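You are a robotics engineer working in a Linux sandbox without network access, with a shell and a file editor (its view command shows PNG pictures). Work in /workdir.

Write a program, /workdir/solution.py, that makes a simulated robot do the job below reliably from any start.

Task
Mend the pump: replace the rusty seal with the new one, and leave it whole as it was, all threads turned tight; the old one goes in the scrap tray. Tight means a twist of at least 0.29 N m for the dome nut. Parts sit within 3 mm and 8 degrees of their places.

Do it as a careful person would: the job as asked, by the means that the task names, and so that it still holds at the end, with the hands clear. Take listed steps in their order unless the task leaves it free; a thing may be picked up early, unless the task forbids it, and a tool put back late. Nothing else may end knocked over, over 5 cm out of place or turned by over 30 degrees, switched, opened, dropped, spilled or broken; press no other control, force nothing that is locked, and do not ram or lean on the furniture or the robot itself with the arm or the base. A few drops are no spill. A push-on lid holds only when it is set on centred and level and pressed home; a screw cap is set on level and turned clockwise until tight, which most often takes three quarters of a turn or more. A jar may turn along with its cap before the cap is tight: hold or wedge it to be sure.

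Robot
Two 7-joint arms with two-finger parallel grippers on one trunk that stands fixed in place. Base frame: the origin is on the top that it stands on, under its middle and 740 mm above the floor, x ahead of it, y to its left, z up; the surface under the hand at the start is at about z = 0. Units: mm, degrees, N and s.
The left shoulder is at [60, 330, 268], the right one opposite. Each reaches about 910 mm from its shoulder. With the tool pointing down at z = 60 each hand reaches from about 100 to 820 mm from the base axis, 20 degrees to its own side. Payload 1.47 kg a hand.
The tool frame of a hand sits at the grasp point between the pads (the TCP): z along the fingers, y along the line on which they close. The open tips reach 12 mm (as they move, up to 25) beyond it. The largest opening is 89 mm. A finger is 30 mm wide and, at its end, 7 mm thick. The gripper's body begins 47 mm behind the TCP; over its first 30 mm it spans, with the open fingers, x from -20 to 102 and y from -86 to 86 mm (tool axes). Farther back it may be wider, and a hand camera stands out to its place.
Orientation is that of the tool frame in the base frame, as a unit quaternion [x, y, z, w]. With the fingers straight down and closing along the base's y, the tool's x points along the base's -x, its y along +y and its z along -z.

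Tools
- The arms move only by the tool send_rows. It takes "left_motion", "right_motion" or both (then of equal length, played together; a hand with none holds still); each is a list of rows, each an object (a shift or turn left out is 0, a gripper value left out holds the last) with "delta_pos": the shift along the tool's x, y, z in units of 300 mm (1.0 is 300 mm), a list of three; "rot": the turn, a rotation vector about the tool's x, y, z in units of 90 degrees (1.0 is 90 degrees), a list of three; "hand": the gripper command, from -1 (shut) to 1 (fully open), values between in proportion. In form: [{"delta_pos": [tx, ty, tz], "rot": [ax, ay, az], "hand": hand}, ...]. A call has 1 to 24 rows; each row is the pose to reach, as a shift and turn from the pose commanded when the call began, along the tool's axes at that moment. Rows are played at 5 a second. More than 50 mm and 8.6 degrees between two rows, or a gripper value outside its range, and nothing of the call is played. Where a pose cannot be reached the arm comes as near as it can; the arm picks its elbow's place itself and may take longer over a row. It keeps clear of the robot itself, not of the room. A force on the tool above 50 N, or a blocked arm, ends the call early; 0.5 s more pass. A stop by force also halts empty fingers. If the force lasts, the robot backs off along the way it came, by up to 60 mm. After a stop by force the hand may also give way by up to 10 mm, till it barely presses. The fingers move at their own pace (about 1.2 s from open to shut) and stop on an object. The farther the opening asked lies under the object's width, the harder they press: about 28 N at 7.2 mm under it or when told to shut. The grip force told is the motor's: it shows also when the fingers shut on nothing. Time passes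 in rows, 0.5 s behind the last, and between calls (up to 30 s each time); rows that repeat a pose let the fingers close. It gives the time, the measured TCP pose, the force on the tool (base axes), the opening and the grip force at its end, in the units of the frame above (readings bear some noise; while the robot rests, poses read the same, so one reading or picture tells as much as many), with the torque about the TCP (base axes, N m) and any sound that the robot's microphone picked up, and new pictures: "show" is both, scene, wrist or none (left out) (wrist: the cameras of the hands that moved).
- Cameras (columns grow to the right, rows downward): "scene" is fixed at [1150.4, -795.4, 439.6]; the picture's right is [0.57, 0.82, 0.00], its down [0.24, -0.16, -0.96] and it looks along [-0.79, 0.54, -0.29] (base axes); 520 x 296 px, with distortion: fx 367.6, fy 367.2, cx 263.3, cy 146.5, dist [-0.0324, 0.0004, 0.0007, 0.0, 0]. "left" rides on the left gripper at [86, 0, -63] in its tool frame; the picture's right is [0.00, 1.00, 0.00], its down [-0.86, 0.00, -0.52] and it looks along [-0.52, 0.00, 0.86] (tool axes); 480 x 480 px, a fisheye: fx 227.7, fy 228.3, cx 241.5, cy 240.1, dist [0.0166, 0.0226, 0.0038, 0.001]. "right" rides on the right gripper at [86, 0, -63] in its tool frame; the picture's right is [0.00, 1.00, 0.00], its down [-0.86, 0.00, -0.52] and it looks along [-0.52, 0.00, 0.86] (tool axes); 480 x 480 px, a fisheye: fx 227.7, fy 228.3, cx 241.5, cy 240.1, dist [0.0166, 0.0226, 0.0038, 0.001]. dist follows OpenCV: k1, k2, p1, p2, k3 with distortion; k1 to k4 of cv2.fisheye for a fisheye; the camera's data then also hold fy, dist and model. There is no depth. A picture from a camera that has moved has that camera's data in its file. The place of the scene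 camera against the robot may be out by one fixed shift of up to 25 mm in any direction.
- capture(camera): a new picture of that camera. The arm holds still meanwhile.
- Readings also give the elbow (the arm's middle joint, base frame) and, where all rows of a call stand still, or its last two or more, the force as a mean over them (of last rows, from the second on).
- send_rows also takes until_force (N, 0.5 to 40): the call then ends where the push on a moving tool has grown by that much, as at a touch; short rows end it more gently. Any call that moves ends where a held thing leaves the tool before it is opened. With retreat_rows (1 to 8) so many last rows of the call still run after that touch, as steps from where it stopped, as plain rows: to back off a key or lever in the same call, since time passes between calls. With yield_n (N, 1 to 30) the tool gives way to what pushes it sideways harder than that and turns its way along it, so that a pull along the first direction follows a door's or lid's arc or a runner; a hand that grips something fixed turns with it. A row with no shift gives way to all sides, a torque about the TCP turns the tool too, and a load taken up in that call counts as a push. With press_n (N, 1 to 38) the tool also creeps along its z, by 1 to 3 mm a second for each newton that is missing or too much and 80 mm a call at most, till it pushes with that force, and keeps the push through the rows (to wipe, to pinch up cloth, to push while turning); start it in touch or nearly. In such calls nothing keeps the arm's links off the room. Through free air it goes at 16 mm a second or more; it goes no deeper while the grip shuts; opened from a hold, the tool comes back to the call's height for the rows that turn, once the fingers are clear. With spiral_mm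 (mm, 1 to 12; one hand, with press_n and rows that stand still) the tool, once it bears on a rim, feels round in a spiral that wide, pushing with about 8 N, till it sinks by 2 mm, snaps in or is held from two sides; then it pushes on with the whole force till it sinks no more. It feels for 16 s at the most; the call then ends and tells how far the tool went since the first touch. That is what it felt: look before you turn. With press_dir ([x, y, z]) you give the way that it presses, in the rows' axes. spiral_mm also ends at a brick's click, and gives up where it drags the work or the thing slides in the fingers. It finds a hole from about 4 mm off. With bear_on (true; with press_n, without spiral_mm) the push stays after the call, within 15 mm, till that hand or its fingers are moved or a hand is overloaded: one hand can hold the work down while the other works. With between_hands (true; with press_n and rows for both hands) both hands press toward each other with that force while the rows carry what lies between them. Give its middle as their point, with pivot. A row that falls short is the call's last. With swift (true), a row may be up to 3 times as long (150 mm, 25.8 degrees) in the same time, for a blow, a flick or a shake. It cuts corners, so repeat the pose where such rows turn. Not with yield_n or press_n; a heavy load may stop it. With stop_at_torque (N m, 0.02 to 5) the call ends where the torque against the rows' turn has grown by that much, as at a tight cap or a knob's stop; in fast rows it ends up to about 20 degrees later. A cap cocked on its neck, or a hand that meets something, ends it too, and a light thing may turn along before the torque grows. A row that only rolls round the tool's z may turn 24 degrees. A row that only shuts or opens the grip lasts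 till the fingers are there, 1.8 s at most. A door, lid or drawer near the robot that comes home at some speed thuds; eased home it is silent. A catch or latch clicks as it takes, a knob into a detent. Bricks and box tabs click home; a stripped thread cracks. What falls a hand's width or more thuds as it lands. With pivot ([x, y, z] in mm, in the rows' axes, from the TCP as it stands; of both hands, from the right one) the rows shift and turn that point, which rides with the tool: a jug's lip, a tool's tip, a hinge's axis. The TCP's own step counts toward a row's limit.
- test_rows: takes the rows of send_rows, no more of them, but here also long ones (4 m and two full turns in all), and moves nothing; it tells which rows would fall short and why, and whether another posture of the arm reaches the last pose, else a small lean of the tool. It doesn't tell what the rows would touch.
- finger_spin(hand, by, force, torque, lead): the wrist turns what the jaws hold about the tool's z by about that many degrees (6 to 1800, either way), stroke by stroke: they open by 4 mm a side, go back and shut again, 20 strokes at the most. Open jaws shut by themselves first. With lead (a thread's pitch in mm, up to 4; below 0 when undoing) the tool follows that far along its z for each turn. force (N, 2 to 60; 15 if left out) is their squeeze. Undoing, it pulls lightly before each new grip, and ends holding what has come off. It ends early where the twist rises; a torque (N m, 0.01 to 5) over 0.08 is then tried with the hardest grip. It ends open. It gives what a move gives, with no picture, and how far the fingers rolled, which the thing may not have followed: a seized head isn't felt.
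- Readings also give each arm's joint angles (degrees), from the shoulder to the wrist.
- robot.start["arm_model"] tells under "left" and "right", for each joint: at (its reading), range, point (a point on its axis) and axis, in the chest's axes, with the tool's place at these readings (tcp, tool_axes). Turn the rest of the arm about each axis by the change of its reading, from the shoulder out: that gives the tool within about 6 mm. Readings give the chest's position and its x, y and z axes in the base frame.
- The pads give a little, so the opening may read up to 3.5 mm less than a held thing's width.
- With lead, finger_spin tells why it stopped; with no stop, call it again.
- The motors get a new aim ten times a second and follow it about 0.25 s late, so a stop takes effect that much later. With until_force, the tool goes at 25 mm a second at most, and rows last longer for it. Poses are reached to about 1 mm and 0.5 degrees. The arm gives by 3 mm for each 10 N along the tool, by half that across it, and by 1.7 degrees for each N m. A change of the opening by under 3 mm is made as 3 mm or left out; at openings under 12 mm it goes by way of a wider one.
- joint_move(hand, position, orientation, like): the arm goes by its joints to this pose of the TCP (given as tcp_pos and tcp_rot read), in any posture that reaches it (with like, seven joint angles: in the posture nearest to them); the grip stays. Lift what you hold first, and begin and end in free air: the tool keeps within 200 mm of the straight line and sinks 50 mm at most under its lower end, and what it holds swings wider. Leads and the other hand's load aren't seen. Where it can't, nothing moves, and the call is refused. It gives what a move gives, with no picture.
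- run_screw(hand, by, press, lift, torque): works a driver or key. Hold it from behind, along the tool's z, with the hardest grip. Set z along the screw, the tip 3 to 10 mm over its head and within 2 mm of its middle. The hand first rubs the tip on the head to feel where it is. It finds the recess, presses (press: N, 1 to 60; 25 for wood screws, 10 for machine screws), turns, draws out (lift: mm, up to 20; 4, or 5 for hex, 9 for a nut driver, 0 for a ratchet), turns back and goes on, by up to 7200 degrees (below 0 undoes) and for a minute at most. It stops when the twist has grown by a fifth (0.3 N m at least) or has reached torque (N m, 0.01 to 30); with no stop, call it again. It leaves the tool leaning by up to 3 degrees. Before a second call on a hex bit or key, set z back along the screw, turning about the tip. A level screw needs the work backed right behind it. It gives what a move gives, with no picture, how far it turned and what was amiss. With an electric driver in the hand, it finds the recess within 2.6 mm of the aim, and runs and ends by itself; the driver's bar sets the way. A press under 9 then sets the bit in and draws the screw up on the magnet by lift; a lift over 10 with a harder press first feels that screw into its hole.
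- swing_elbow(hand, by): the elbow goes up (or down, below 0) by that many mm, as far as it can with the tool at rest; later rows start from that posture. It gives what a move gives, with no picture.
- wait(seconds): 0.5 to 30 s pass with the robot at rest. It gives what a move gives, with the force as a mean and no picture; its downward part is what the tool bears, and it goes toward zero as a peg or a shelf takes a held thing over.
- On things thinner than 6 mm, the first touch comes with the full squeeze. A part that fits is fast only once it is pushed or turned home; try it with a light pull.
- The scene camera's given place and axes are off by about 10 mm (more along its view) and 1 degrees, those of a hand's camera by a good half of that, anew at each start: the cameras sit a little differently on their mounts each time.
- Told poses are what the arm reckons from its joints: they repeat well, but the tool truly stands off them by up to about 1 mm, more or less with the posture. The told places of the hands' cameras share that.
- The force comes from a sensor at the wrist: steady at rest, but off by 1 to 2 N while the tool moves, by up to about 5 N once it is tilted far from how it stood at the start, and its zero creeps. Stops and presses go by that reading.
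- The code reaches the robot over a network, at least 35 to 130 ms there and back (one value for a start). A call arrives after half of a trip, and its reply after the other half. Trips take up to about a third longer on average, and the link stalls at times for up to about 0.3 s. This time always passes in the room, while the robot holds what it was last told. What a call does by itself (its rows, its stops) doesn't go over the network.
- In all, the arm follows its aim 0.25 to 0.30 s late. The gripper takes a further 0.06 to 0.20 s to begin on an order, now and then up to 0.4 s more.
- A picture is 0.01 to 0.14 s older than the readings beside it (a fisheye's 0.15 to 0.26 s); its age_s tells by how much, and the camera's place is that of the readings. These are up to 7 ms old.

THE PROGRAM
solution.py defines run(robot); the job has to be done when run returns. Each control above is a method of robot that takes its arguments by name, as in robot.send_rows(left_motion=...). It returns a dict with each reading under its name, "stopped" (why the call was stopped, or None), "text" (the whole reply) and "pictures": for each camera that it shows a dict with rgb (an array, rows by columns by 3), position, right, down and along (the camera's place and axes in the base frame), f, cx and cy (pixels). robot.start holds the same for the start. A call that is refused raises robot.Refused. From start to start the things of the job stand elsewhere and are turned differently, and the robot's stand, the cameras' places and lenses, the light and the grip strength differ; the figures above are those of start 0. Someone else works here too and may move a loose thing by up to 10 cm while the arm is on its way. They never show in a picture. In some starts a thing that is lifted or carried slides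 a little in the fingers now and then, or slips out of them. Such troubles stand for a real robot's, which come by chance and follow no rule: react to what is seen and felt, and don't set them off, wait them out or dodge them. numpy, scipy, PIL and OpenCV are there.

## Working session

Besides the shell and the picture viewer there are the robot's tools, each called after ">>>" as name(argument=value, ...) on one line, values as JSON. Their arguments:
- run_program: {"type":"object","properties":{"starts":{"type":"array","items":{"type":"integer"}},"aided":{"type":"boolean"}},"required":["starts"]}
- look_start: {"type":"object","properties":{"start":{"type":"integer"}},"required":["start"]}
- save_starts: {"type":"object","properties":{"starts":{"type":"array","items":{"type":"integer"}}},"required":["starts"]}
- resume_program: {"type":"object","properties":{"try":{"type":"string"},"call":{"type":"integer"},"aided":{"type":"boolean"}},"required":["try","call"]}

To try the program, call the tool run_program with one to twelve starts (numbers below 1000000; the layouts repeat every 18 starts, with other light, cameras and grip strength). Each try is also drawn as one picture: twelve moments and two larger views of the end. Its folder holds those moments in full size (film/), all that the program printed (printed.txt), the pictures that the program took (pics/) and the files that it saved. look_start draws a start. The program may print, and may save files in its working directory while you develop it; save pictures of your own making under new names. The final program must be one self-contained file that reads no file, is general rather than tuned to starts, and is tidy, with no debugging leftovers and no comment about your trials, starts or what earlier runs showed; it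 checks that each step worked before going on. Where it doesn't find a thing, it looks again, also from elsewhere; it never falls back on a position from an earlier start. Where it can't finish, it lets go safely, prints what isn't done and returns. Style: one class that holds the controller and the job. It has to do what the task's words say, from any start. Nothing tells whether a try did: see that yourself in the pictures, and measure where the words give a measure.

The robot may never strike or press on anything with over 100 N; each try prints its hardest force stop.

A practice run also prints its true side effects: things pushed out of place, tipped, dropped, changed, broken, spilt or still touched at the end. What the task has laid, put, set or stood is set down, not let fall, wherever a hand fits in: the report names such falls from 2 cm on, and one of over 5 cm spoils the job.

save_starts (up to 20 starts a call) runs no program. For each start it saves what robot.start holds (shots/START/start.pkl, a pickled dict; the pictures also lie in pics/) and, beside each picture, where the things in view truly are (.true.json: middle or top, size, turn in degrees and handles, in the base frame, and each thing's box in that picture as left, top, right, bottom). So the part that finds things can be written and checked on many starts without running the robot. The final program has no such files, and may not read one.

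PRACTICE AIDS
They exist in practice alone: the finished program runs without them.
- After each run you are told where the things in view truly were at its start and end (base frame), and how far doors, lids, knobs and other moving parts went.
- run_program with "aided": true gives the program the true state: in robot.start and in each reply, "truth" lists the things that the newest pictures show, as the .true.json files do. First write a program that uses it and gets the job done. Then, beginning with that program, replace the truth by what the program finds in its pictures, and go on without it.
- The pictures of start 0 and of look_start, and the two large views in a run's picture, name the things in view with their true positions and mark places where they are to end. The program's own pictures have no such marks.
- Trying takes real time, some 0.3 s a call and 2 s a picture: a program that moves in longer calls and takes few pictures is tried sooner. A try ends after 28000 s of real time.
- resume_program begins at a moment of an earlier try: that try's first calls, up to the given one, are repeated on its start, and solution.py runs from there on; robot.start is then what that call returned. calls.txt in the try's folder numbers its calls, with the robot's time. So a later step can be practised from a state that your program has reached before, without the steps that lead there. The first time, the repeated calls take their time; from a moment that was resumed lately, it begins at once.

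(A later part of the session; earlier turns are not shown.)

```bash
cd /workdir && cat src/e_job.py
```

```text
    # ---------------------------------------------------------------- loose parts

    def grip(self, part, squarely=True):
        width = self.jaws(0)
        if not (part.width - 3 if squarely else 13) < width < part.width + (3.7 if squarely else 7):
            self.jaws(part.opening)
            if width < 10:
                self.lies_at.pop(part, None)
            raise Setback(f"the jaws shut to {width:.0f} mm, not on the {part.name}")
        self.holding = part

    def reach_for(self, part, centre, yaw, lean=0.0, squarely=True):
        """Lowers the open fingers beside a loose part and shuts them just above what it stands on."""
        along = tool_axes(yaw, lean)[:, 2]
        bottom = max(centre[2] - part.height / 2, 0)
        goal = centre + along * ((tips_at(centre, bottom + 1, lean)[2] - centre[2]) / along[2] - tip_reach(part.width))
        growth = -along[2] * (tip_reach(part.width) - tip_reach(part.opening))
        above = goal + 12 * UP
        entry = above + along * max(self.safe_height(centre) - above[2], 40) / along[2]
        self.misses.append((centre[:2], yaw))
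        if not self.travel(entry[:2], yaw, entry[2], part.opening):
            raise Setback(f"the arm does not reach the {part.name}")
        self.jaws(part.opening)
        if lean:
            self.move(entry, lean=lean)
        if self.move(above, speed=40, until_force=8):
            self.move(above, speed=20, until_force=5)
        self.touch(max(goal[2] - growth - 16, goal[2] - growth - bottom - 4))
        level = self.pos[2] + growth + 0.9
        if level - goal[2] > part.height - 5:
            raise Setback(f"the fingers came down on something at the {part.name}")
        self.home_in(at(goal, level))
        unladen = self.load()
        self.grip(part, squarely)
        self.upright_lean = lean
        if not squarely:
            self.shift(15 * UP, speed=25)
            if self.load() - unladen > part.weight + 0.8:
                self.shift(-15 * UP, speed=25)
                self.jaws(part.opening)
                raise Setback(f"something else came up with the {part.name}")
        self.misses.pop()

    def set_down(self, xy, yaw, floor=0.0):
        """Stands what is held at xy, feeling for the floor, and lets go of it."""
        part, lean = self.holding, self.upright_lean
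        goal = tips_at(xy, floor, lean) - tool_axes(yaw, lean)[:, 2] * tip_reach(self.width)
        self.travel(goal[:2], yaw)
        if lean:
            self.move(lean=lean)
        self.move(goal + 28 * UP, speed=60)
        if not self.touch(goal[2] - 8):
            raise Setback(f"found nothing to set the {part.name} on")
        self.shift(0.7 * UP)
        self.jaws(max(self.width + 14, part.width + 8))
        self.lies_at[part] = xy
        self.shift(35 * UP, speed=60)

    def park(self):
        """Sets what is held down in a clear place."""
        part = self.holding
        centre = at(self.free_spot(part), part.height / 2)
        # leaning straight away from the shoulder brings the wrist down, leaning sideways the elbow
        turns = (-50, -40, -30, 30, 40, 50) if self.upright_lean > 0 else range(-100, 101, 10)
        self.set_down(centre[:2], self.best_grasp(part, centre, UP, turns, [self.upright_lean]).yaw)

    def park_lying(self, up):
        """Sets down a part that lay on its side with this up, turned so that it can be tipped over next."""
        centre = at(self.free_spot(self.holding), self.holding.height / 2)
        handy = self.best_grasp(self.holding, centre, UP, range(-120, 121, 10), [BACK_LEAN]).yaw
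        middle = self.middle_yaw(centre)
        self.set_down(centre[:2], middle + np.clip(wrap(self.yaw + handy - heading(up) - 180 - middle), -150, 150))

    def tipping_grasp(self, part, centre, up):
        """A grasp that leans back, with the top of a lying part toward the camera; None if there is no room."""
        turns = [wrap(heading(up) + 180 - self.middle_yaw(centre))] if up[2] > -0.5 else range(-150, 151, 10)
        grasp = self.best_grasp(part, centre, up, turns, [BACK_LEAN])
        return grasp if grasp.cost < 45 and abs(turns[0]) < 160 else None

    def move_to_clear_place(self, part, centre, up):
        """Where it can, the hand tips a fallen part toward upright on the way; returns the part's new up."""
        tipping = self.tipping_grasp(part, centre, up) if up[2] < 0.5 else None
        place, yaw, lean, _ = tipping or self.best_grasp(part, centre, up)
        self.reach_for(part, place, yaw, lean, squarely=False)
        if tipping:
            self.upright_lean = 62.0 if part is IMPELLER and up[2] < -0.5 else 50.0
        if tipping or abs(up[2]) > 0.5:
            self.park()
        else:
            self.park_lying(up)
        return tool_axes(self.yaw, self.lean) @ tool_axes(yaw, lean).T @ up

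    def stand_ready(self, part):
        """Sees to it that the part stands upright where the right hand has room; returns its middle."""
        expected = UP
        for _ in range(7):
            centre, up = self.locate(part)
            # the impeller on its rim looks alike from both sides; the rusty seal may go either way up
            if (part is IMPELLER and abs(up[2]) < 0.5 and up @ expected < -0.5) or (part is OLD_SEAL and up[2] < -0.5):
                up = -up
            if up[2] > 0.95 and self.hand == "right" and self.height_at(centre, self.room(part)) > 0:
                return at(centre, self.height_at(centre) + part.height / 2)
            expected = self.move_to_clear_place(part, centre, up)
        raise Setback(f"could not stand the {part.name} in a clear place")

    def take(self, part):
        """Ends with the part in the right hand, centred by grips from several sides."""
        centre = self.stand_ready(part)
        yaw = self.easy_yaw(centre)
        first, *others = (60, -60, 0) if part is NUT else (45, -45)
        self.reach_for(part, centre, yaw + first)
        grasp = self.pos
        for turn in others:
            self.jaws(part.width + 12)
            self.move(yaw=yaw + turn, turn=15)
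            self.home_in(grasp)
            self.grip(part)

    # ---------------------------------------------------------------- at the shaft

    def over_pump(self, opening=None, yaw=None):
        self.use("right")
        if not self.travel(self.axis, self.easy_yaw(self.axis) if yaw is None else yaw, opening=opening):
            raise Setback("the arm does not reach the pump")

    def feel_height(self, part, press=0.0, gap=17.0):
        """How far the part's top stands above its right height; far below 0 if it is not there.

        It is felt with a fingertip on each side of the shaft, the nut with the fingers shut."""
        gap = 0.0 if part is NUT else gap
        self.over_pump(gap)
        self.jaws(gap)
        self.home_in(at(self.axis, 195))
        right = part.seat + part.height + tip_reach(gap)
        if self.touch(right - 7) and press:
            self.push(press)
        proud = self.pos[2] - right
        self.relax()
        self.move(at(self.axis, 200), speed=60)
        return proud - self.as_found.get(part.seat, 0.0)

    def close_on_shaft(self, part, proud=0.0):
        """Grips a part on the shaft by two of its flats."""
        self.over_pump(part.opening, self.easy_yaw(self.axis, self.pump_yaw + 90, part.facet))
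        self.jaws(part.opening)
        level = part.seat + proud + part.bite + tip_reach(part.width)
        self.home_in(at(self.axis, 195))
        if self.touch(level, force=6):
            raise Setback(f"the fingers met something above the {part.name}")
        self.home_in(at(self.axis, level))
        self.grip(part)
        self.upright_lean = 0.0
        self.relax()
        self.find_flats(part)

    def regrip(self, part, yaw):
        level = self.pos[2]
        self.jaws(part.width + 11)
        self.move(at(self.axis, level), yaw)
        self.grip(part)
        self.relax()

    def find_flats(self, part):
        """Turns the grip till the jaws lie on two flats, going by their opening."""
        way, corners = 1, part.width / np.cos(np.radians(part.facet / 2))
        for _ in range(5):
            width = self.width
            if width < part.width + 0.45:
                return
            off = part.facet / 2 - np.degrees(np.arccos(min((width + 0.1) / corners, 1.0)))
            self.regrip(part, self.yaw + way * off)
            if self.width > width - 0.2:
                way = -way

    def feel_axis(self):
        """Each grip on the nut draws the hand onto a line through the shaft; they cross on its axis."""
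        yaw, lines, offsets = self.yaw, [], []
        for turn in (60, -60, 0):
            self.regrip(NUT, yaw + turn)
            lines.append(direction(yaw + turn + 90))
            offsets.append(lines[-1] @ self.pos[:2])
        self.axis = np.linalg.lstsq(lines, offsets, rcond=None)[0]

    def wring(self, way):
        """Turns the gripped nut a little (way 1: undoing); returns the twists that it met."""
        twists = []
        for _ in range(8):
            self.give(yaw=self.yaw + 2 * way)
            twists.append(-way * self.twist)
        return twists

    def roll(self, way):
        """Turns on briskly after the fingers have begun to slip; each corner takes the nut a little further."""
        self.move(yaw=self.yaw + 114 * way, turn=12)

    def spin(self, by, **options):
        self.now = self.robot.finger_spin(hand=self.hand, by=by, force=30, lead=np.sign(by) * PITCH, **options)
        self.resync()
        self.holding = NUT if abs(self.width - NUT.width) < 3 else None
        if not self.now["stopped"]:
            self.home_in(at(self.axis, self.pos[2]))
            return False
        return True

    def unscrew(self, proud):
        self.close_on_shaft(NUT, proud)
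        self.feel_axis()
        for _ in range(5):
            if self.wring(1)[-1] < 0.17 and self.width < NUT.width + 0.8:
                break
            self.roll(1)
            self.regrip(NUT, self.easy_yaw(self.axis, self.yaw - 7, NUT.facet))
            self.find_flats(NUT)
        else:
            raise Setback("the dome nut will not come loose")
        if not any(self.spin(-720) for _ in range(5)) or "come off" not in self.now["text"] or not self.holding:
            raise Setback("the dome nut did not come off in the fingers")

    def tighten(self):
        """Turns the seated nut on in slow strokes; returns a twist that it has been felt to hold."""
        self.close_on_shaft(NUT)
        flats, twists = self.yaw, []
        for _ in range(4):
            self.regrip(NUT, self.easy_yaw(self.axis, flats - 3, NUT.facet) + NUT.facet)
            self.find_flats(NUT)
            flats = self.yaw
            twists += self.wring(-1)
            if sorted(twists)[-2] > FIRM:
                break
            self.roll(-1)
        return max(twists)

    def draw_off(self, part, proud):
        """Pulls a pressed-on part straight up off the shaft."""
        self.close_on_shaft(part, proud)
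        clear = self.pos[2] + KEY_TOP - part.seat - proud + 3
        for _ in range(70):
            pull = -self.reading("force")[2]
            if self.pos[2] > clear and pull < 5:
                break
            if pull > 41:
                raise Setback(f"the {part.name} sits too fast")
            self.give(1.5 if pull < 30 else 1.0)
        self.move(at(self.pos, 200), speed=30)

    def thread_on(self, part, yaw=None):
        """Lowers a held ring over the stud, feeling round for it if it lands on top."""
        self.over_pump(yaw=yaw)
        hang = tip_reach(part.width) + 0.9
        for offset in [(0, 0), *(r * direction(a) for r in (1.3, 2.6) for a in (0, 180, 60, 240, 120, 300))]:
            self.home_in(at(self.axis + offset, STUD_TOP + hang + 9))
            self.touch(KEY_TOP + hang - 4)
            if self.pos[2] - hang < STUD_TOP - 3:
                return hang
        raise Setback(f"the {part.name} does not go over the stud")

    def seek_key(self, last_yaw):
        """Turns the impeller under a light push till its flats take hold of the shaft's."""
        while self.yaw < last_yaw:
            self.give(np.clip(0.35 * (self.reading("force")[2] - 5.5), -1.5, 1.5), self.yaw + 2.5)
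            if self.twist < -0.25:
                self.give(yaw=self.yaw - 3.5 + 1.7 * self.twist)
                return
        raise Setback("the impeller did not find its key")

    def start_thread(self):
        """Sets the held nut on the stud and turns it till a light pull shows that it has caught."""
        self.over_pump(yaw=self.easy_yaw(self.axis) + 90)
        self.home_in(at(self.axis, 190))
        self.touch(168)
        self.give(-1.0)
        for _ in range(6):
            self.move(yaw=self.yaw - 30, turn=15)
            self.give(np.clip(0.35 * (self.reading("force")[2] - 4), -1.5, 1.5))
        self.relax()
        pull = max(-self.give(1.0)[2] for _ in range(3))
        self.relax()
        if pull < 3:
            raise Setback("the nut did not catch the thread")

    def release_on_shaft(self):
        part = self.holding
        self.relax()
        self.jaws(part.opening)
        self.lies_at.pop(part, None)
        self.move(at(self.axis, 200), speed=60)

    # ---------------------------------------------------------------- the job

    def take_off(self, part):
        """Ends with the part off the shaft, and the rusty seal in the tray."""
        proud = self.feel_height(part)
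        self.as_found.setdefault(part.seat, proud if abs(proud) < 2 else 0.0)
        if proud > -4:
            if part is NUT:
                self.unscrew(proud)
            else:
                self.draw_off(part, proud)
        elif part is OLD_SEAL:
            self.take(part)
        else:
            self.stand_ready(part)
            return
        if part is OLD_SEAL:
            self.scrap()
        else:
            self.park()
        if self.feel_height(part) > -4:
            raise Setback(f"the {part.name} is still on the shaft")

    def look_at_tray(self):
        """Returns two views of the tray, which is sought over the whole bench if it has gone."""
        for _ in range(2):
            if self.tray is not None:
                xy, yaw = self.tray.middle, self.easy_yaw(self.tray.middle)
                views = [self.look_from(xy + 30 * direction(yaw + turn), yaw + turn, 170) for turn in (-30, 30)]
                self.tray = self.find_tray(views)
                if self.tray is not None:
                    return views
            self.tray = self.find_tray(self.look_over_bench())
        raise Setback("the scrap tray is not in sight")

    def scrap(self):
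        self.look_at_tray()
        xy, _, sides = self.tray
        self.set_down(xy, self.easy_yaw(xy, sides, 90), TRAY_FLOOR)
        views = self.look_at_tray()
        seal = self.spot(OLD_SEAL, views, near=xy)
        if seal is None or self.height_at(seal, self.beyond(self.tray)) > -12:
            raise Setback("the rusty seal is not in the tray")

    def press_on(self, part):
        """Fits the new seal or the impeller; what the grip cannot push home, the fingertips do."""
        if self.feel_height(part) < -4:
            self.take(part)
            first = self.easy_yaw(self.axis) - (90 if part is IMPELLER else 0)
            hang = self.thread_on(part, first)
            if part is IMPELLER:
                self.seek_key(first + 200)
            self.push(28, lowest=part.seat + hang + 0.3)
            self.release_on_shaft()
        proud = self.feel_height(part, 25)
        for press in (31, 37):
            if proud > 0.8:
                # the closer together the fingertips are, the harder they can push
                proud = self.feel_height(part, press, gap=12.0 if part is IMPELLER else 16.0)
        if abs(proud) <= 1.2:
            return
        if proud > 0:
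            self.draw_off(part, proud)
        raise Setback(f"the {part.name} stood {proud:.1f} mm off its seat")

    def screw_on(self, part):
        proud = self.feel_height(part)
        if proud < -4:
            self.take(part)
            self.start_thread()
        else:
            self.close_on_shaft(part, proud)
        for _ in range(5):
            if self.spin(720, torque=FIRM):
                break
        self.jaws(part.opening)
        proud = self.feel_height(part)
        if proud > 1.5:
            self.unscrew(proud)
        if abs(proud) > 1.5:
            raise Setback(f"the nut stood {proud:.1f} mm off its seat")
        twist = self.tighten()
        self.release_on_shaft()
        if twist < TIGHT:
            raise Setback(f"the nut holds only {twist:.2f} N m")

    def let_go(self):
        """Frees the hand after a setback: what is loose is parked, what is fast stays where it is."""
        self.resync()
        if self.holding:
            if distance(self.pos, self.axis) < 10 and self.pos[2] < 195:
                self.relax()
                if self.move(at(self.pos, 200), speed=10, until_force=6):
                    self.release_on_shaft()
            if self.holding:
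                self.park()
        elif self.width > 5 and self.reading("gripper_force") > 15:
            self.jaws(self.width + 12)
        self.travel(self.pos[:2])

    def persist(self, step, *parts):
        """Tries a step several times; True once it has worked."""
        for attempt in range(ATTEMPTS):
            try:
                if attempt:
                    self.let_go()
                step(*parts)
                return True
            except (Setback, self.robot.Refused) as trouble:
                print(f"Setback: {trouble}")
        return False

    def run(self):
        steps = [("find the pump", self.get_bearings),
                 ("take off the dome nut", self.take_off, NUT),
                 ("take off the impeller", self.take_off, IMPELLER),
                 ("scrap the rusty seal", self.take_off, OLD_SEAL),
                 ("fit the new seal", self.press_on, NEW_SEAL),
                 ("fit the impeller", self.press_on, IMPELLER),
                 ("screw the dome nut tight", self.screw_on, NUT)]
        while steps and self.persist(*steps[0][1:]):
            steps.pop(0)
        if not self.persist(self.let_go):
            self.jaws(WIDE_OPEN)
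        self.persist(self.rest)
        print("Not done: " + ", ".join(step[0] for step in steps) if steps else "The pump is mended.")


def run(robot):
    PumpRepair(robot).run()
```

```bash
cd /workdir && cat src/a_head.py && cat dev/log.py && ls runs | tail -20
```

```text
"""Replaces the shaft seal of a coolant pump.

The dome nut and the impeller come off and are parked on the bench, the rusty
seal goes into the scrap tray, and the new seal, the impeller and the nut go on.
Things are found with the hand cameras, which are first calibrated on the pump;
whatever fits closely is done by feel. Units: mm, degrees, N and N m.
"""
from collections import namedtuple

import cv2
import numpy as np
from scipy.optimize import least_squares
from scipy.spatial.transform import Rotation

# how a surface shows against the bench: its (tint, light) where it faces sideways, and where it faces up
STEEL, BRASS = ((0.35, -0.1), (1.0, 0.9)), ((0.15, -0.8), (1.0, 0.4))
BLUE, RUST = ((1.0, -0.1), (1.0, 0.9)), ((1.0, -0.7), (1.0, -0.4))
CARBON, HOLE = ((0.0, -0.9), (0.0, -0.3)), ((0.8, -0.9), (0.8, -0.9))

# width: across its flats; facet: angle from flat to flat; seat: height of its underside on
# the pump; bite: height of the fingertips over its underside as they draw it off;
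# opening: of the jaws on the way to it; tilts: the ways it can lie;
# outline: (radius, height, surface up to there) from the middle of its underside round to its top
Part = namedtuple("Part", "name width height weight facet seat bite opening tilts outline")
NUT = Part("dome nut", 17.0, 20.0, 0.3, 60.0, 142.0, 1.5, 42.0, (0, 90, 110, 180),
           ((5.5, 0, HOLE), (8.5, 0, STEEL), (8.5, 11, STEEL), (8, 11, STEEL),
            (7.8, 14, STEEL), (6, 17.6, STEEL), (3.2, 19.5, STEEL), (0, 20, STEEL)))
IMPELLER = Part("impeller", 56.0, 18.0, 1.7, 30.0, 124.0, -2.5, 80.0, (0, 25, 90, 155, 180),
                ((5.5, 0, HOLE), (29.2, 0, BRASS), (29.2, 12, BRASS), (15.5, 18, BRASS),
                 (9.5, 18, HOLE), (6, 18, BRASS), (0, 18, HOLE)))
OLD_SEAL, NEW_SEAL = (Part(name, 33.0, 18.0, 0.3, 22.5, 106.0, 0.7, 56.0, (0, 30, 90, 150, 180),
                           ((7, 0, HOLE), (17, 0, CARBON), (17, 4.5, CARBON), (17, 18, body),
                            (6.5, 18, body), (0, 18, HOLE)))
                      for name, body in (("rusty seal", RUST), ("new seal", BLUE)))

PLATE_TOP, BOLT_TOP, FLANGE_TOP, KEY_TOP, STUD_TOP = 10.0, 14.0, 97.4, 141.0, 152.0
BOLT_RADIUS, HOLE_RADIUS = 87.9, 50.7
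BOARD_TOP, TRAY_FLOOR, TRAY_RIM, CLUTTER_TOP = 12.0, 4.0, 28.0, 32.0
PITCH = 1.5
TIGHT, FIRM = 0.29, 0.4     # the least twist that the nut must hold, and the one aimed at
ATTEMPTS = 8

WIDE_OPEN = 89.0
FINGER_HALF = 15.0
REACH = 700.0
BACK_LEAN = -25.0
SHOULDER = {"left": np.array([60.0, 330.0]), "right": np.array([60.0, -330.0])}
REST = {"left": np.array([330.0, 330.0, 380.0]), "right": np.array([480.0, -440.0, 380.0])}
LOOKOUTS = np.array([[400.0, -80.0], [580.0, -420.0]])
WORKSPACE = np.array([420.0, -230.0, 0.0])
CELL, FINE = 2.0, 0.5
WOOD_HUE = 0.54
UP = np.array([0.0, 0.0, 1.0])

# colour: logarithm of the white-balanced picture, NaN where it shows the hand itself
View = namedtuple("View", "picture origin axes colour")
Box = namedtuple("Box", "middle size yaw")
Grasp = namedtuple("Grasp", "place yaw lean cost")


class Setback(Exception):
    """A step did not work out; it may be tried again."""


# -------------------------------------------------------------------- geometry

def at(xy, z):
    return np.array([xy[0], xy[1], z], float)


def heading(vector):
    return np.degrees(np.arctan2(vector[1], vector[0]))


def direction(angle):
    return np.stack([np.cos(np.radians(angle)), np.sin(np.radians(angle))], -1)


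def distance(points, xy):
    return np.linalg.norm(points[..., :2] - xy[:2], axis=-1)


def wrap(angle, period=360.0):
    return (angle + period / 2) % period - period / 2


def grid(centre, half, step):
    """A level square of points around centre."""
    span = np.arange(-half, half + step / 2, step)
    return centre + np.stack(np.broadcast_arrays(span[:, None], span[None, :], 0.0), -1)


def toward(origin, points, z):
    """Where the lines from origin through the points cross the height z."""
    return origin + (points - origin) * (z - origin[2]) / (points[..., 2:] - origin[2])


def bow(start, goal, pivot):
    """Points from start to goal that swing round the pivot and come no nearer to it than these do."""
    radius, angle, z = np.linspace(*([distance(end, pivot), heading(end[:2] - pivot), end[2]]
                                     for end in (start, goal)), 200).T
    return np.c_[pivot + radius[:, None] * direction(angle), z]


def tool_axes(yaw, lean=0.0):
    """Fingers down, closing along the base's y turned by yaw; lean lifts the camera's side."""
    return Rotation.from_euler("ZY", [yaw, 180.0 + lean], degrees=True).as_matrix()


def tip_reach(opening):
    """How far the fingertips stand beyond the TCP."""
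    return np.sqrt(55.0 ** 2 - (opening / 2 - 9.0) ** 2) - 30.0


def tips_at(xy, floor, lean):
    """The point between the fingertips when their lower corners are on the floor."""
    return at(xy, floor + FINGER_HALF * abs(np.sin(np.radians(lean))))


def resting_height(part, tilt):
    """How high the part's middle is over what it lies on."""
    cosine, sine = direction(tilt)
    return max(radius * sine - (z - part.height / 2) * cosine for radius, z, _ in part.outline)


def hand_shape(part):
    """Points on the hand, open for this part, in the tool's axes from between the fingertips."""
    fingers = [(x, side * y, -back) for back in (0, 20, 40) for x in (-FINGER_HALF, 0, FINGER_HALF)
               for side in (-1, 1) for y in (part.width / 2 + 4, part.opening / 2 + 8 + 0.4 * back)]
    body = [(x, y, -47 - tip_reach(part.opening))
            for x in np.linspace(-20, 102, 6) for y in np.linspace(-86, 86, 7)]
    wrist = [(*radius * direction(angle), -back) for angle in range(0, 360, 30)
             for back, radius in ((100, 48), (140, 48), (180, 48), (225, 80), (270, 120))]
    return np.array(fingers + body + wrist)




import pickle, traceback, time
np.set_printoptions(precision=1,suppress=True,linewidth=200)
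class Spy:
    def __init__(s,robot): s.r=robot; s.start=robot.start; s.Refused=robot.Refused; s.pics=[]; s.truth={}; s.n=0; s.tag=''; s.trace=open('trace.txt','w'); s.emin=999; s.zmin=999; s.note('start',{},robot.start)
    def note(s,name,kw,o):
        for t in o.get('truth') or []: s.truth[t['name'] if 'centre' in t else t['name']+' top']=t
        if o.get('pictures'): s.pics.append(dict(n=s.n,tag=s.tag,pictures=o['pictures'],truth=o.get('truth'),now=s.__dict__.get('now')))
        if 't' in o:
            s.now={k:v for k,v in o.items() if k not in('pictures','truth','text')}
            h='left' if 'left_motion' in kw or kw.get('hand')=='left' else 'right'
            x=[l for l in o['text'].split('\n') if not l.startswith(('left_','right_','chest','right joints','left joints','t:','stops so','hardest')) and 'changed by as much' not in l and 'grew by the amount' not in l and not (name=='swing_elbow' and 'out of reach' in l)]
            R=Rotation.from_quat(o[h+'_tcp_rot']).as_matrix()
            yaw=heading(R[:,1])-90
            e=o[h+'_elbow']; s.emin=min(s.emin,(e[0]+e[1])*.707); s.zmin=min(s.zmin,e[2]); s.jmax=max(s.__dict__.get('jmax',0),abs(o[h+'_joint angles'][2]))
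            print(s.n,o['t'],name[:6],h[0],o[h+'_tcp_pos'],'y%.0f'%(yaw%360),'F',o[h+'_force'],'Tz',o[h+'_ft_torque'][2],'w',o[h+'_gripper_width'],'e%.0f/%.0f'%((e[0]+e[1])*.707,e[2]),'J%.0f/%.0f/%.0f'%tuple(o[h+'_joint angles'][:3]),'l%.0f'%np.degrees(np.arcsin(np.clip(R[2,0],-1,1))),'U' if o['stopped'] else '',*x,file=s.trace)
            if x and name not in('start','finger_spin'): print('   !',s.n,*[l[:110] for l in x])
    def __getattr__(s,name):
        def f(**kw):
            o=getattr(s.r,name)(**kw)
            if name=='test_rows':
                print('#  test',o['text'][:120].replace('\n',' '),file=s.trace); return o
            s.n+=1; s.note(name,kw,o); return o
        return f
class Logged(PumpRepair):
    def T(s,name):
        t=s.robot.truth.get(name)
        return (t['centre'],t['yaw'],t['tilt']) if t else ''
    def say(s,*a,loud=True):
        if loud: print(s.robot.n,'t%.0f'%s.now['t'],*a)
        print('#',*a,file=s.robot.trace)
    def persist(s,step,*parts):
        s.say('STEP',step.__name__,*[p.name for p in parts],loud=False); s.robot.tag=step.__name__
        return super().persist(step,*parts)
    def get_bearings(s):
        super().get_bearings(); s.say('axis',s.axis,'yaw %.1f'%s.pump_yaw,s.T('coolant pump'),'seal',s.lies_at.get(NEW_SEAL),'tray',s.tray and s.tray.middle)
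    def locate(s,part):
        s.robot.tag='locate '+part.name
        c,up=super().locate(part); s.say("locate",part.name,s.hand,c,up,s.T(part.name),loud=up[2]<0.95 or s.hand=='left'); return c,up
    def feel_height(s,part,press=0.,**k):
        p=super().feel_height(part,press,**k); s.say('proud',part.name,'%.1f'%p,press,loud=p>-6 and abs(p)>0.8); return p
    def wring(s,way):
        t=super().wring(way); s.say('wring',way,np.round(t,2).tolist(),s.width,loud=way>0); return t
    def tighten(s):
        n=s.robot.n; t=super().tighten(); s.say('tighten',t,'calls',s.robot.n-n,'yaw %.0f'%s.yaw); return t
    def feel_axis(s):
        super().feel_axis(); s.say('axis',s.axis,loud=False)
    def set_down(s,xy,yaw,floor=0.):
        s.say('set_down',s.holding.name,xy,'%.0f'%yaw,s.upright_lean,loud=s.upright_lean!=0); super().set_down(xy,yaw,floor)
    def reach_for(s,part,centre,yaw,lean=0.,squarely=True):
        s.say('reach',part.name,centre,'%.0f'%yaw,lean,loud=lean!=0); super().reach_for(part,centre,yaw,lean,squarely); s.say('w',s.width,s.pos,loud=False)
    def main(s): s.run()
def run(robot):
    spy=Spy(robot); a=globals().get('Scenario',Logged)(spy)
    try: a.main()
    except Exception: print(traceback.format_exc())
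    finally:
        print('elbow min %.0f z %.0f'%(spy.emin,spy.zmin),'J3 %.0f'%spy.jmax,'t',spy.now['t'],'calls',spy.n,'cpu %.0f'%time.process_time())
        with open('pics.pkl','wb') as f: pickle.dump(spy.pics,f)
        spy.trace.close()
034_start24
035_start21
036_start21
037_start21
038_start21
039_start21
040_start10
041_start10
042_start36
042_start37
042_start38
042_start40
042_start41
042_start43
042_start44
042_start45
042_start46
042_start48
042_start49
042_start50
```

```bash
cd /workdir && for d in runs/042_*; do echo $d $(grep "^# proud" $d/trace.txt | awk '{printf "%s:%s ", substr($3,1,3), $(NF-1)}'); done; cat src/b_vision.py
```

```text
runs/042_start36 dom:-0.7 dom:-6.7 imp:0.1 imp:-7.7 rus:0.3 rus:-7.2 new:-7.5 new:-7.3 new:-8.2 new:-7.8 new:-6.9 new:-7.2 new:-7.3 new:-7.9 new:-0.2 imp:-7.6 imp:6.4 imp:0.1 dom:-5.9 dom:0.2
runs/042_start37 dom:-0.9 dom:-6.9 imp:-0.2 imp:-7.4 rus:-0.5 rus:-7.0 rus:-6.4 rus:-6.6 new:-6.5 new:0.1 imp:-7.0 imp:-0.4 dom:-6.0 dom:-6.1 dom:0.1
runs/042_start38 dom:-0.3 dom:-7.3 imp:0.4 imp:-6.8 rus:0.4 rus:-6.8 new:-7.5 new:-7.4 new:0.0 imp:-7.5 imp:-8.1 imp:-0.6 dom:-7.0 dom:0.2
runs/042_start40 dom:-1.2 dom:-6.1 imp:-0.4 imp:-7.1 rus:-0.3 rus:-6.5 new:-7.0 new:-0.4 imp:-6.2 imp:-0.6 dom:-6.3 dom:0.1
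runs/042_start41 dom:-0.4 dom:-6.7 imp:0.1 imp:-7.4 rus:0.3 rus:-7.2 rus:-7.5 new:-7.6 new:-8.1 new:-0.2 imp:-7.7 imp:-0.3 dom:-7.0 dom:-0.2
runs/042_start43 dom:-0.4 dom:-7.2 imp:0.3 imp:-7.7 rus:0.4 rus:-7.5 new:-7.2 new:-0.1 imp:-7.2 imp:-0.1 dom:-6.9 dom:0.3
runs/042_start44 dom:-0.5 dom:-6.5 imp:0.0 imp:-6.8 rus:0.5 rus:-7.3 new:-7.0 new:-0.3 imp:-6.9 imp:0.0 dom:-7.0 dom:0.0
runs/042_start45 dom:0.2 dom:-6.5 imp:0.7 imp:-7.2 rus:0.7 rus:-7.6 rus:-7.2 rus:-8.4 rus:-8.7 rus:-8.1 rus:-7.8 rus:-7.6 new:-8.4 new:0.0 imp:-7.7 imp:-0.2 dom:-7.9 dom:-0.1
runs/042_start46 dom:-0.7 dom:-6.6 imp:-0.1 imp:-6.9 rus:0.1 rus:-7.7 new:-7.5 new:-0.3 imp:-7.0 imp:-0.2 dom:-6.9 dom:0.0
runs/042_start48 dom:-0.7 dom:-6.7 imp:-0.3 imp:-6.4 rus:-0.3 rus:-6.6 rus:-6.8 rus:-6.8 rus:-7.4 new:-6.6 new:0.2 imp:-6.8 imp:0.0 dom:-6.4 dom:-0.2
runs/042_start49 dom:-0.5 dom:-7.3 imp:0.2 imp:-6.7 rus:0.1 rus:-7.2 new:-7.4 new:-6.8 new:-7.6 new:0.0 imp:-7.4 imp:-0.2 dom:-6.9 dom:0.1
runs/042_start50 dom:-0.2 dom:-6.9 imp:0.6 imp:-7.8 rus:0.8 rus:-8.1 new:-8.2 new:-0.3 imp:-8.3 imp:-0.7 dom:-6.2 dom:0.1
# -------------------------------------------------------------------- pictures

def make_view(picture, mount=np.zeros(6), white=np.zeros(3)):
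    """Mount corrects the camera's pose: a shift and a turn in its own axes."""
    rows, columns = np.indices(picture["rgb"].shape[:2])
    right, down = (columns - picture["cx"]) / picture["f"], (rows - picture["cy"]) / picture["fy"]
    angle = np.hypot(right, down)
    right, down, along = right * np.sinc(angle / np.pi), down * np.sinc(angle / np.pi), np.cos(angle)
    to_tips = 75 / np.maximum(0.86 * along - 0.52 * down, 1e-3)
    x, y = 86 - to_tips * (0.86 * down + 0.52 * along), to_tips * right
    colour = (np.log(picture["rgb"] + 3.0) - white).astype(np.float32)
    colour[(angle > 1.15) | (x < -50) | ((x < 30) & (abs(y) > 32))] = np.nan
    return remount(View(picture, None, None, colour), mount)


def remount(view, mount):
    axes = np.array([view.picture[name] for name in ("right", "down", "along")], float)
    return view._replace(origin=view.picture["position"] + mount[:3] @ axes,
                         axes=Rotation.from_rotvec(mount[3:], degrees=True).as_matrix() @ axes)


def project(view, points):
    lens = view.picture
    x, y, z = np.moveaxis((points - view.origin) @ view.axes.T, -1, 0)
    off = np.maximum(np.hypot(x, y), 1e-6)
    angle = np.arctan2(off, z)
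    scale = angle * np.polyval([*lens["dist"][::-1], 1.0], angle ** 2) / off
    return np.stack([lens["f"] * x * scale + lens["cx"], lens["fy"] * y * scale + lens["cy"]], -1)


def sample(view, points):
    """The colours at a grid of points."""
    pixels = project(view, points).astype(np.float32)
    return cv2.remap(view.colour, pixels[..., 0], pixels[..., 1], cv2.INTER_LINEAR, borderValue=(np.nan,) * 3)


def warmth(colour):
    return colour[..., 0] - colour[..., 2]


def hue(colour):
    """Of a warm colour: 0 is red, 1 is yellow."""
    red, green, blue = np.moveaxis(np.exp(colour), -1, 0)
    return (green - blue) / np.maximum(red - blue, 1.0)


def ramp(value, nought, one):
    return np.clip((value - nought) / (one - nought), 0, 1)


def blur(layer, sigma):
    return cv2.GaussianBlur(np.float32(layer), (0, 0), sigma)


def ring(inner, outer, step=CELL):
    radius = distance(grid(np.zeros(3), step * np.ceil(outer / step), step), np.zeros(2))
    return np.uint8((radius >= inner) & (radius <= outer))


def mean_over(layer, kernel):
    return cv2.filter2D(np.float32(layer), -1, np.float32(kernel / kernel.sum()))


def depth_inside(mask):
    return CELL * cv2.distanceTransform(np.uint8(mask), cv2.DIST_L2, 5)


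def without_slivers(mask, radius):
    return cv2.morphologyEx(np.uint8(mask), cv2.MORPH_OPEN, ring(0, radius)) > 0


def closed(mask, radius):
    return cv2.morphologyEx(np.uint8(mask), cv2.MORPH_CLOSE, ring(0, radius)) > 0


def mean_seen(layers):
    return np.ma.filled(np.ma.masked_invalid(layers).mean(0), np.nan)


def median_seen(layers):
    return np.ma.filled(np.ma.median(np.ma.masked_invalid(layers), axis=0), np.nan)


def peak(score):
    return np.unravel_index(np.argmax(score), score.shape)


def likeness(part, colour):
    """From 0 to 1, how well the colours go with the part: steel, brass, rust or blue."""
    warm = warmth(colour)
    if part is NUT:
        return ramp(abs(warm), 0.27, 0.13)
    if part is IMPELLER:
        return ramp((hue(colour) - WOOD_HUE) * np.maximum(1 - np.exp(-warm), 0), 0.025, 0.055)
    if part is OLD_SEAL:
        return ramp(warm, 0.5, 0.7) * ramp(abs(hue(colour) - 0.34), 0.14, 0.08)
    return ramp(warm, -0.15, -0.45)


def carbon(colour):
    """From 0 to 1, how well the colours go with the dark grey underside of a seal."""
    red = colour[..., 0]
    return ramp(median_seen(red.ravel()) - red - warmth(colour), 0.05, 0.35)


def changed(colour, before):
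    """From 0 to 1, how far the colours lie outside what was near there before."""
    step = np.nan_to_num(colour - before)
    exposure = np.median(step[step != 0]) if step.any() else 0.0
    before = np.nan_to_num(before, nan=0.0) + np.float32(exposure)
    near = ring(0, CELL)
    excess = np.maximum(colour - cv2.dilate(before, near), cv2.erode(before, near) - colour)
    return ramp(excess.max(-1), 0.04, 0.14)


def flange_score(view, points, step):
    """High where the points lie on the middle of the pump's blue flange."""
    blue = np.clip(np.nan_to_num(-warmth(sample(view, points)), nan=-1.0), -0.1, 0.5)
    inside, band, outside = (mean_over(blue, ring(*radii, step)) for radii in ((36, 44), (46.5, 55), (57, 65)))
    return band - (inside + outside) / 2


def find_mark(view, point, size, window):
    """The pixel and the contrast of a light round mark near point (a dark one: size below 0)."""
    points = grid(point, window + 10, 0.25)
    grey = np.nan_to_num(sample(view, points).mean(-1))
    score = np.sign(size) * (blur(grey, 2.4 * abs(size)) - blur(grey, 4.8 * abs(size)))
    best = peak(np.where(distance(points, point) < window, score, -np.inf))
    return project(view, points[best]), score[best]


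def edges(layers):
    return blur(layers, 1) - blur(layers, 4)


def appearance(part, colour):
    """Two layers in which a part stands out: how well the colour goes with it, and the light."""
    if part is NUT:
        layers = np.dstack([-abs(warmth(colour)), colour.min(-1) / 2])
    else:
        layers = np.dstack([likeness(part, colour), colour[..., 2 if part is NEW_SEAL else 1] / 2])
    seen = np.isfinite(layers)
    filled = blur(np.nan_to_num(layers), 8) / np.maximum(blur(seen, 8), 1e-6)
    return edges(np.where(seen, layers, filled)) * seen


def render(part, centre, axes, origin, level):
    """The same two layers as they should be, on a fine grid at this level round the part's middle."""
    angles = np.arange(0, 361, 15)
    flats = direction(angles) / np.cos(np.radians(wrap(angles, part.facet)))[:, None]
    rings = np.array([np.c_[radius * (flats if part is NUT and 2 * radius == part.width else direction(angles)),
                            np.full(len(angles), z - part.height / 2)] for radius, z, *_ in ((0, 0), *part.outline)])
    quads = np.stack([rings[:-1, :-1], rings[:-1, 1:], rings[1:, 1:], rings[1:, :-1]], 2).reshape(-1, 4, 3)
    quads = centre + quads @ axes.T
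    normals = np.cross(quads[:, 2] - quads[:, 0], quads[:, 3] - quads[:, 1])
    facing_up = (normals[:, 2:] / np.linalg.norm(normals, axis=1, keepdims=True)).clip(0)
    side, top = np.repeat([surface for *_, surface in part.outline], len(angles) - 1, axis=0).swapaxes(0, 1)
    shades = side + (top - side) * facing_up ** [1, 2]
    half = int((0.7 * part.width + 14) / FINE)
    offsets = toward(origin, quads, level) - toward(origin, centre, level)
    corners = np.int32(16 * (half + offsets[..., 1::-1] / FINE))
    layers = np.zeros((2 * half + 1, 2 * half + 1, 2), np.float32)
    sight = origin - quads.mean(1)
    for k in np.argsort(-np.linalg.norm(sight, axis=1)):
        if normals[k] @ sight[k] > 0:
            cv2.fillConvexPoly(layers, corners[k], shades[k].tolist(), shift=4)
    return edges(layers)
```

```bash
cd /workdir && cat src/c_motion.py
```

```text
class PumpRepair:
    def __init__(self, robot):
        self.robot = robot
        self.now = robot.start
        self.hand = "left"
        self.aim = {}               # for each hand: commanded position, axes, yaw and lean
        self.lean = 0.0
        self.holding = None
        self.upright_lean = 0.0     # the lean at which what is held stands upright
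        self.camera = {}            # for each hand: mount and white point
        self.axis = None
        self.pump_yaw = None        # heading of the terminal box
        self.first_survey = None
        self.bench = grid(WORKSPACE, 480, CELL)
        self.relief = None          # heights of what stands on the bench
        self.tray = None
        self.lies_at = {}
        self.as_found = {}          # for each seat: how proud its part stood before it was touched
        self.misses = []            # places and yaws of grasps that failed
        for hand in SHOULDER:
            self.resync(hand)

    # ---------------------------------------------------------------- moving

    def reading(self, name):
        return np.array(self.now[f"{self.hand}_{name}"], float)

    @property
    def pos(self):
        return self.reading("tcp_pos")

    @property
    def width(self):
        return float(self.reading("gripper_width"))

    @property
    def twist(self):
        return float(self.reading("ft_torque")[2])

    @property
    def yaw(self):
        return self.aim[self.hand][2]

    def resync(self, hand=None):
        """Takes the measured pose for the commanded one."""
        hand = hand or self.hand
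        pos = np.array(self.now[f"{hand}_tcp_pos"], float)
        axes = Rotation.from_quat(self.now[f"{hand}_tcp_rot"]).as_matrix()
        roll = self.now[f"{hand}_joint angles"][6] * (1 if hand == "right" else -1)
        near = heading(pos[:2] - SHOULDER[hand]) + 180 - roll
        yaw = near + wrap(heading(axes[:, 1]) - 90 - near)
        lean = np.degrees(np.arcsin(np.clip(axes[2, 0], -1, 1)))
        self.aim[hand] = (pos, axes, yaw, lean)

    def row(self, pos, yaw, lean, opening=None):
        origin, frame = self.aim[self.hand][:2]
        row = {"delta_pos": (frame.T @ (pos - origin) / 300).tolist(),
               "rot": (Rotation.from_matrix(frame.T @ tool_axes(yaw, lean)).as_rotvec(degrees=True) / 90).tolist()}
        if opening is not None:
            row["hand"] = float(np.clip(2 * opening / WIDE_OPEN - 1, -1, 1))
        return row

    def reachable(self, tips, yaw, lean):
        """Whether the arm can bring the fingertips down to this place from above."""
        start, pos = self.aim[self.hand][0], tips - 24 * tool_axes(yaw, lean)[:, 2]
        above = pos + 80 * UP
        path = [((start + above) / 2, (self.yaw + yaw) / 2, 0), (above, yaw, 0), (above, yaw, lean), (pos, yaw, lean)]
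        verdict = self.robot.test_rows(**{f"{self.hand}_motion": [self.row(*pose) for pose in path]})
        return "would fall short" not in verdict["text"]

    def play(self, path, opening=None, **guard):
        """Takes the hand through (position, yaw, lean) rows; True if a guard stopped it."""
        while path:
            rows = []
            while path and len(rows) < 24 and (not rows or abs(path[0][1] - self.yaw) < 165):
                pos, yaw, lean = path.pop(0)
                rows.append(self.row(pos, yaw, lean, opening))
            self.now = self.robot.send_rows(**{f"{self.hand}_motion": rows}, **guard)
            self.aim[self.hand] = (pos, tool_axes(yaw, lean), yaw, lean)
            stopped = self.now["stopped"]
            if stopped or "out of reach" in self.now["text"]:
                self.resync()
            if not stopped:
                continue
            if "left the tool" in stopped and not self.holding:
                # empty fingers that spring apart under a push read like a lost grip
                return True
            if "left the tool" in stopped:
                self.lies_at[self.holding], self.holding = self.pos[:2], None
            if "asked" not in stopped:
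                raise Setback(stopped)
            return True
        return False

    def move(self, pos=None, yaw=None, lean=None, speed=120.0, turn=7.5, settle=0, opening=None, **guard):
        """A straight move; above creeping speed it starts and ends softly."""
        pos0, _, yaw0, lean0 = self.aim[self.hand]
        pos = pos0 if pos is None else np.asarray(pos, float)
        yaw = yaw0 if yaw is None else yaw
        lean = self.lean = self.lean if lean is None else lean
        length = np.linalg.norm(pos - pos0)
        soft = speed > 25 and length > 10
        count = max(length / (speed / 5), np.hypot(yaw - yaw0, lean - lean0) / turn)
        count = max(np.ceil(count * (np.pi / 2 if soft else 1)), 1)
        share = np.arange(1, count + 1) / count
        if soft:
            share = (1 - np.cos(np.pi * share)) / 2
        path = [(pos0 + s * (pos - pos0), yaw0 + s * (yaw - yaw0), lean0 + s * (lean - lean0)) for s in share]
        return self.play(path + path[-1:] * settle, opening, **guard)

    def shift(self, step, **options):
        return self.move(self.aim[self.hand][0] + step, **options)

    def home_in(self, pos):
        """Brings the hand, in free air, as close to a position as the arm allows."""
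        for _ in range(4):
            self.move(pos, speed=50, settle=1)
            miss = pos - self.pos
            if np.hypot(*miss[:2]) < 0.4 and abs(miss[2]) < 0.7:
                return
            self.resync()
        if np.linalg.norm(miss) > 4:
            raise Setback("the arm fell short")

    def safe_height(self, points):
        """The TCP height at which the hand and its load pass over everything but the leaflet."""
        if self.axis is None:
            return 330.0
        return np.interp(distance(points, self.axis), [90, 140, 200, 240], [200, 150, 125, 80])

    def raise_elbow(self):
        """Swings the elbow back over the arm once it has strayed sideways, toward the wall or the bench."""
        if abs(self.reading("joint angles")[2]) > 30:
            self.now = self.robot.swing_elbow(hand=self.hand, by=200)
            self.resync()

    def travel(self, xy, yaw=None, z=0.0, opening=None):
        """Rises, crosses the bench as low as is safe, and ends above xy; False if it falls short."""
        speed = 110.0 if self.holding else 220.0
        self.resync()
        if self.lean:
            away = -tool_axes(self.yaw, self.lean)[:, 2] if self.lean < 0 else UP
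            self.shift(70 * away, speed=speed / 2)
        start = at(self.pos, max(self.pos[2], self.safe_height(self.pos)))
        if self.lean or start[2] > self.pos[2] + 3:
            self.move(start, lean=0.0, speed=speed / 2)
        self.raise_elbow()
        goal = at(xy, max(z, self.safe_height(xy)))
        yaw0, yaw = self.yaw, self.yaw if yaw is None else yaw
        line = bow(start, goal, SHOULDER[self.hand])
        line[:, 2] = np.maximum(line[:, 2], self.safe_height(line))
        arc = np.r_[0, np.cumsum(np.linalg.norm(np.diff(line, axis=0), axis=1) + 1e-6)]
        count = np.ceil(np.pi / 2 * max(arc[-1] / (speed / 5), abs(yaw - yaw0) / 7.5, 0.5))
        share = (1 - np.cos(np.pi * np.arange(1, count + 1) / count)) / 2
        self.play([(np.array([np.interp(s * arc[-1], arc, line[:, k]) for k in range(3)]),
                    yaw0 + s * (yaw - yaw0), 0.0) for s in share], opening)
        return np.linalg.norm(self.pos - goal) < 8 and abs(wrap(self.measured_yaw() - yaw)) < 5

    def measured_yaw(self):
        return heading(Rotation.from_quat(self.reading("tcp_rot")).as_matrix()[:, 1]) - 90

    def rest(self):
        place = REST[self.hand]
        self.travel(place[:2], self.easy_yaw(place[:2]), place[2])

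    def use(self, hand):
        """Hands the work to this arm; the other one moves out of its way."""
        if hand != self.hand:
            self.rest()
            self.hand = hand

    def middle_yaw(self, xy):
        """The yaw at which the wrist is in the middle of its range."""
        return heading(xy[:2] - SHOULDER[self.hand]) + 180.0

    def easy_yaw(self, xy, like=None, period=180.0):
        """A yaw that suits the wrist and keeps the elbow off the wall; with like, one of that kind."""
        best = self.middle_yaw(xy) - (50.0 if self.hand == "right" else 0.0)
        return best if like is None else best + wrap(like - best, period)

    def jaws(self, opening):
        """Moves the fingers and returns the opening that they come to."""
        self.holding = None
        self.shift(0.0, opening=opening, settle=1)
        for _ in range(3):
            if abs(self.width - opening) < 2 or (opening == 0 and self.reading("gripper_force") > 15):
                break
            self.shift(0.0, settle=2)
        return self.width

    def load(self):
        """The downward force on the hand at rest."""
        self.shift(0.0, settle=4)
        return -self.reading("force")[2]

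    def touch(self, lowest, force=4.0):
        """Lowers the hand till it meets something, twice over; False if it gets down to lowest."""
        xy, last = self.aim[self.hand][0][:2], np.inf
        while self.move(at(xy, lowest), speed=10 if last < np.inf else 20, until_force=force):
            if last - self.pos[2] < 0.6:
                return True
            last = self.pos[2]
        return False

    def give(self, rise=0.0, yaw=None):
        """One small step in contact, giving way to what pushes the hand sideways."""
        self.shift(at(0.12 * self.reading("force"), rise), yaw=yaw, speed=25, settle=1)
        return self.reading("force")

    def relax(self):
        """Takes all strain off a hand that holds or touches something fixed."""
        for _ in range(10):
            force = self.reading("force")
            if np.linalg.norm(force) < 2.2 and abs(self.twist) < 0.12:
                return
            self.give(np.clip(0.3 * force[2], -6, 6), self.yaw + np.clip(1.5 * self.twist, -2, 2))

    def push(self, force, lowest=0.0):
        """Presses down in small steps till this force moves the hand no further."""
        for _ in range(50):
            before, felt = self.pos[2], self.reading("force")[2]
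            felt = self.give(-np.clip(0.4 * (force + 1.0 - felt), 0.0, 2.0))[2]
            if self.pos[2] < lowest or (felt > force and before - self.pos[2] < 0.15):
                return
```

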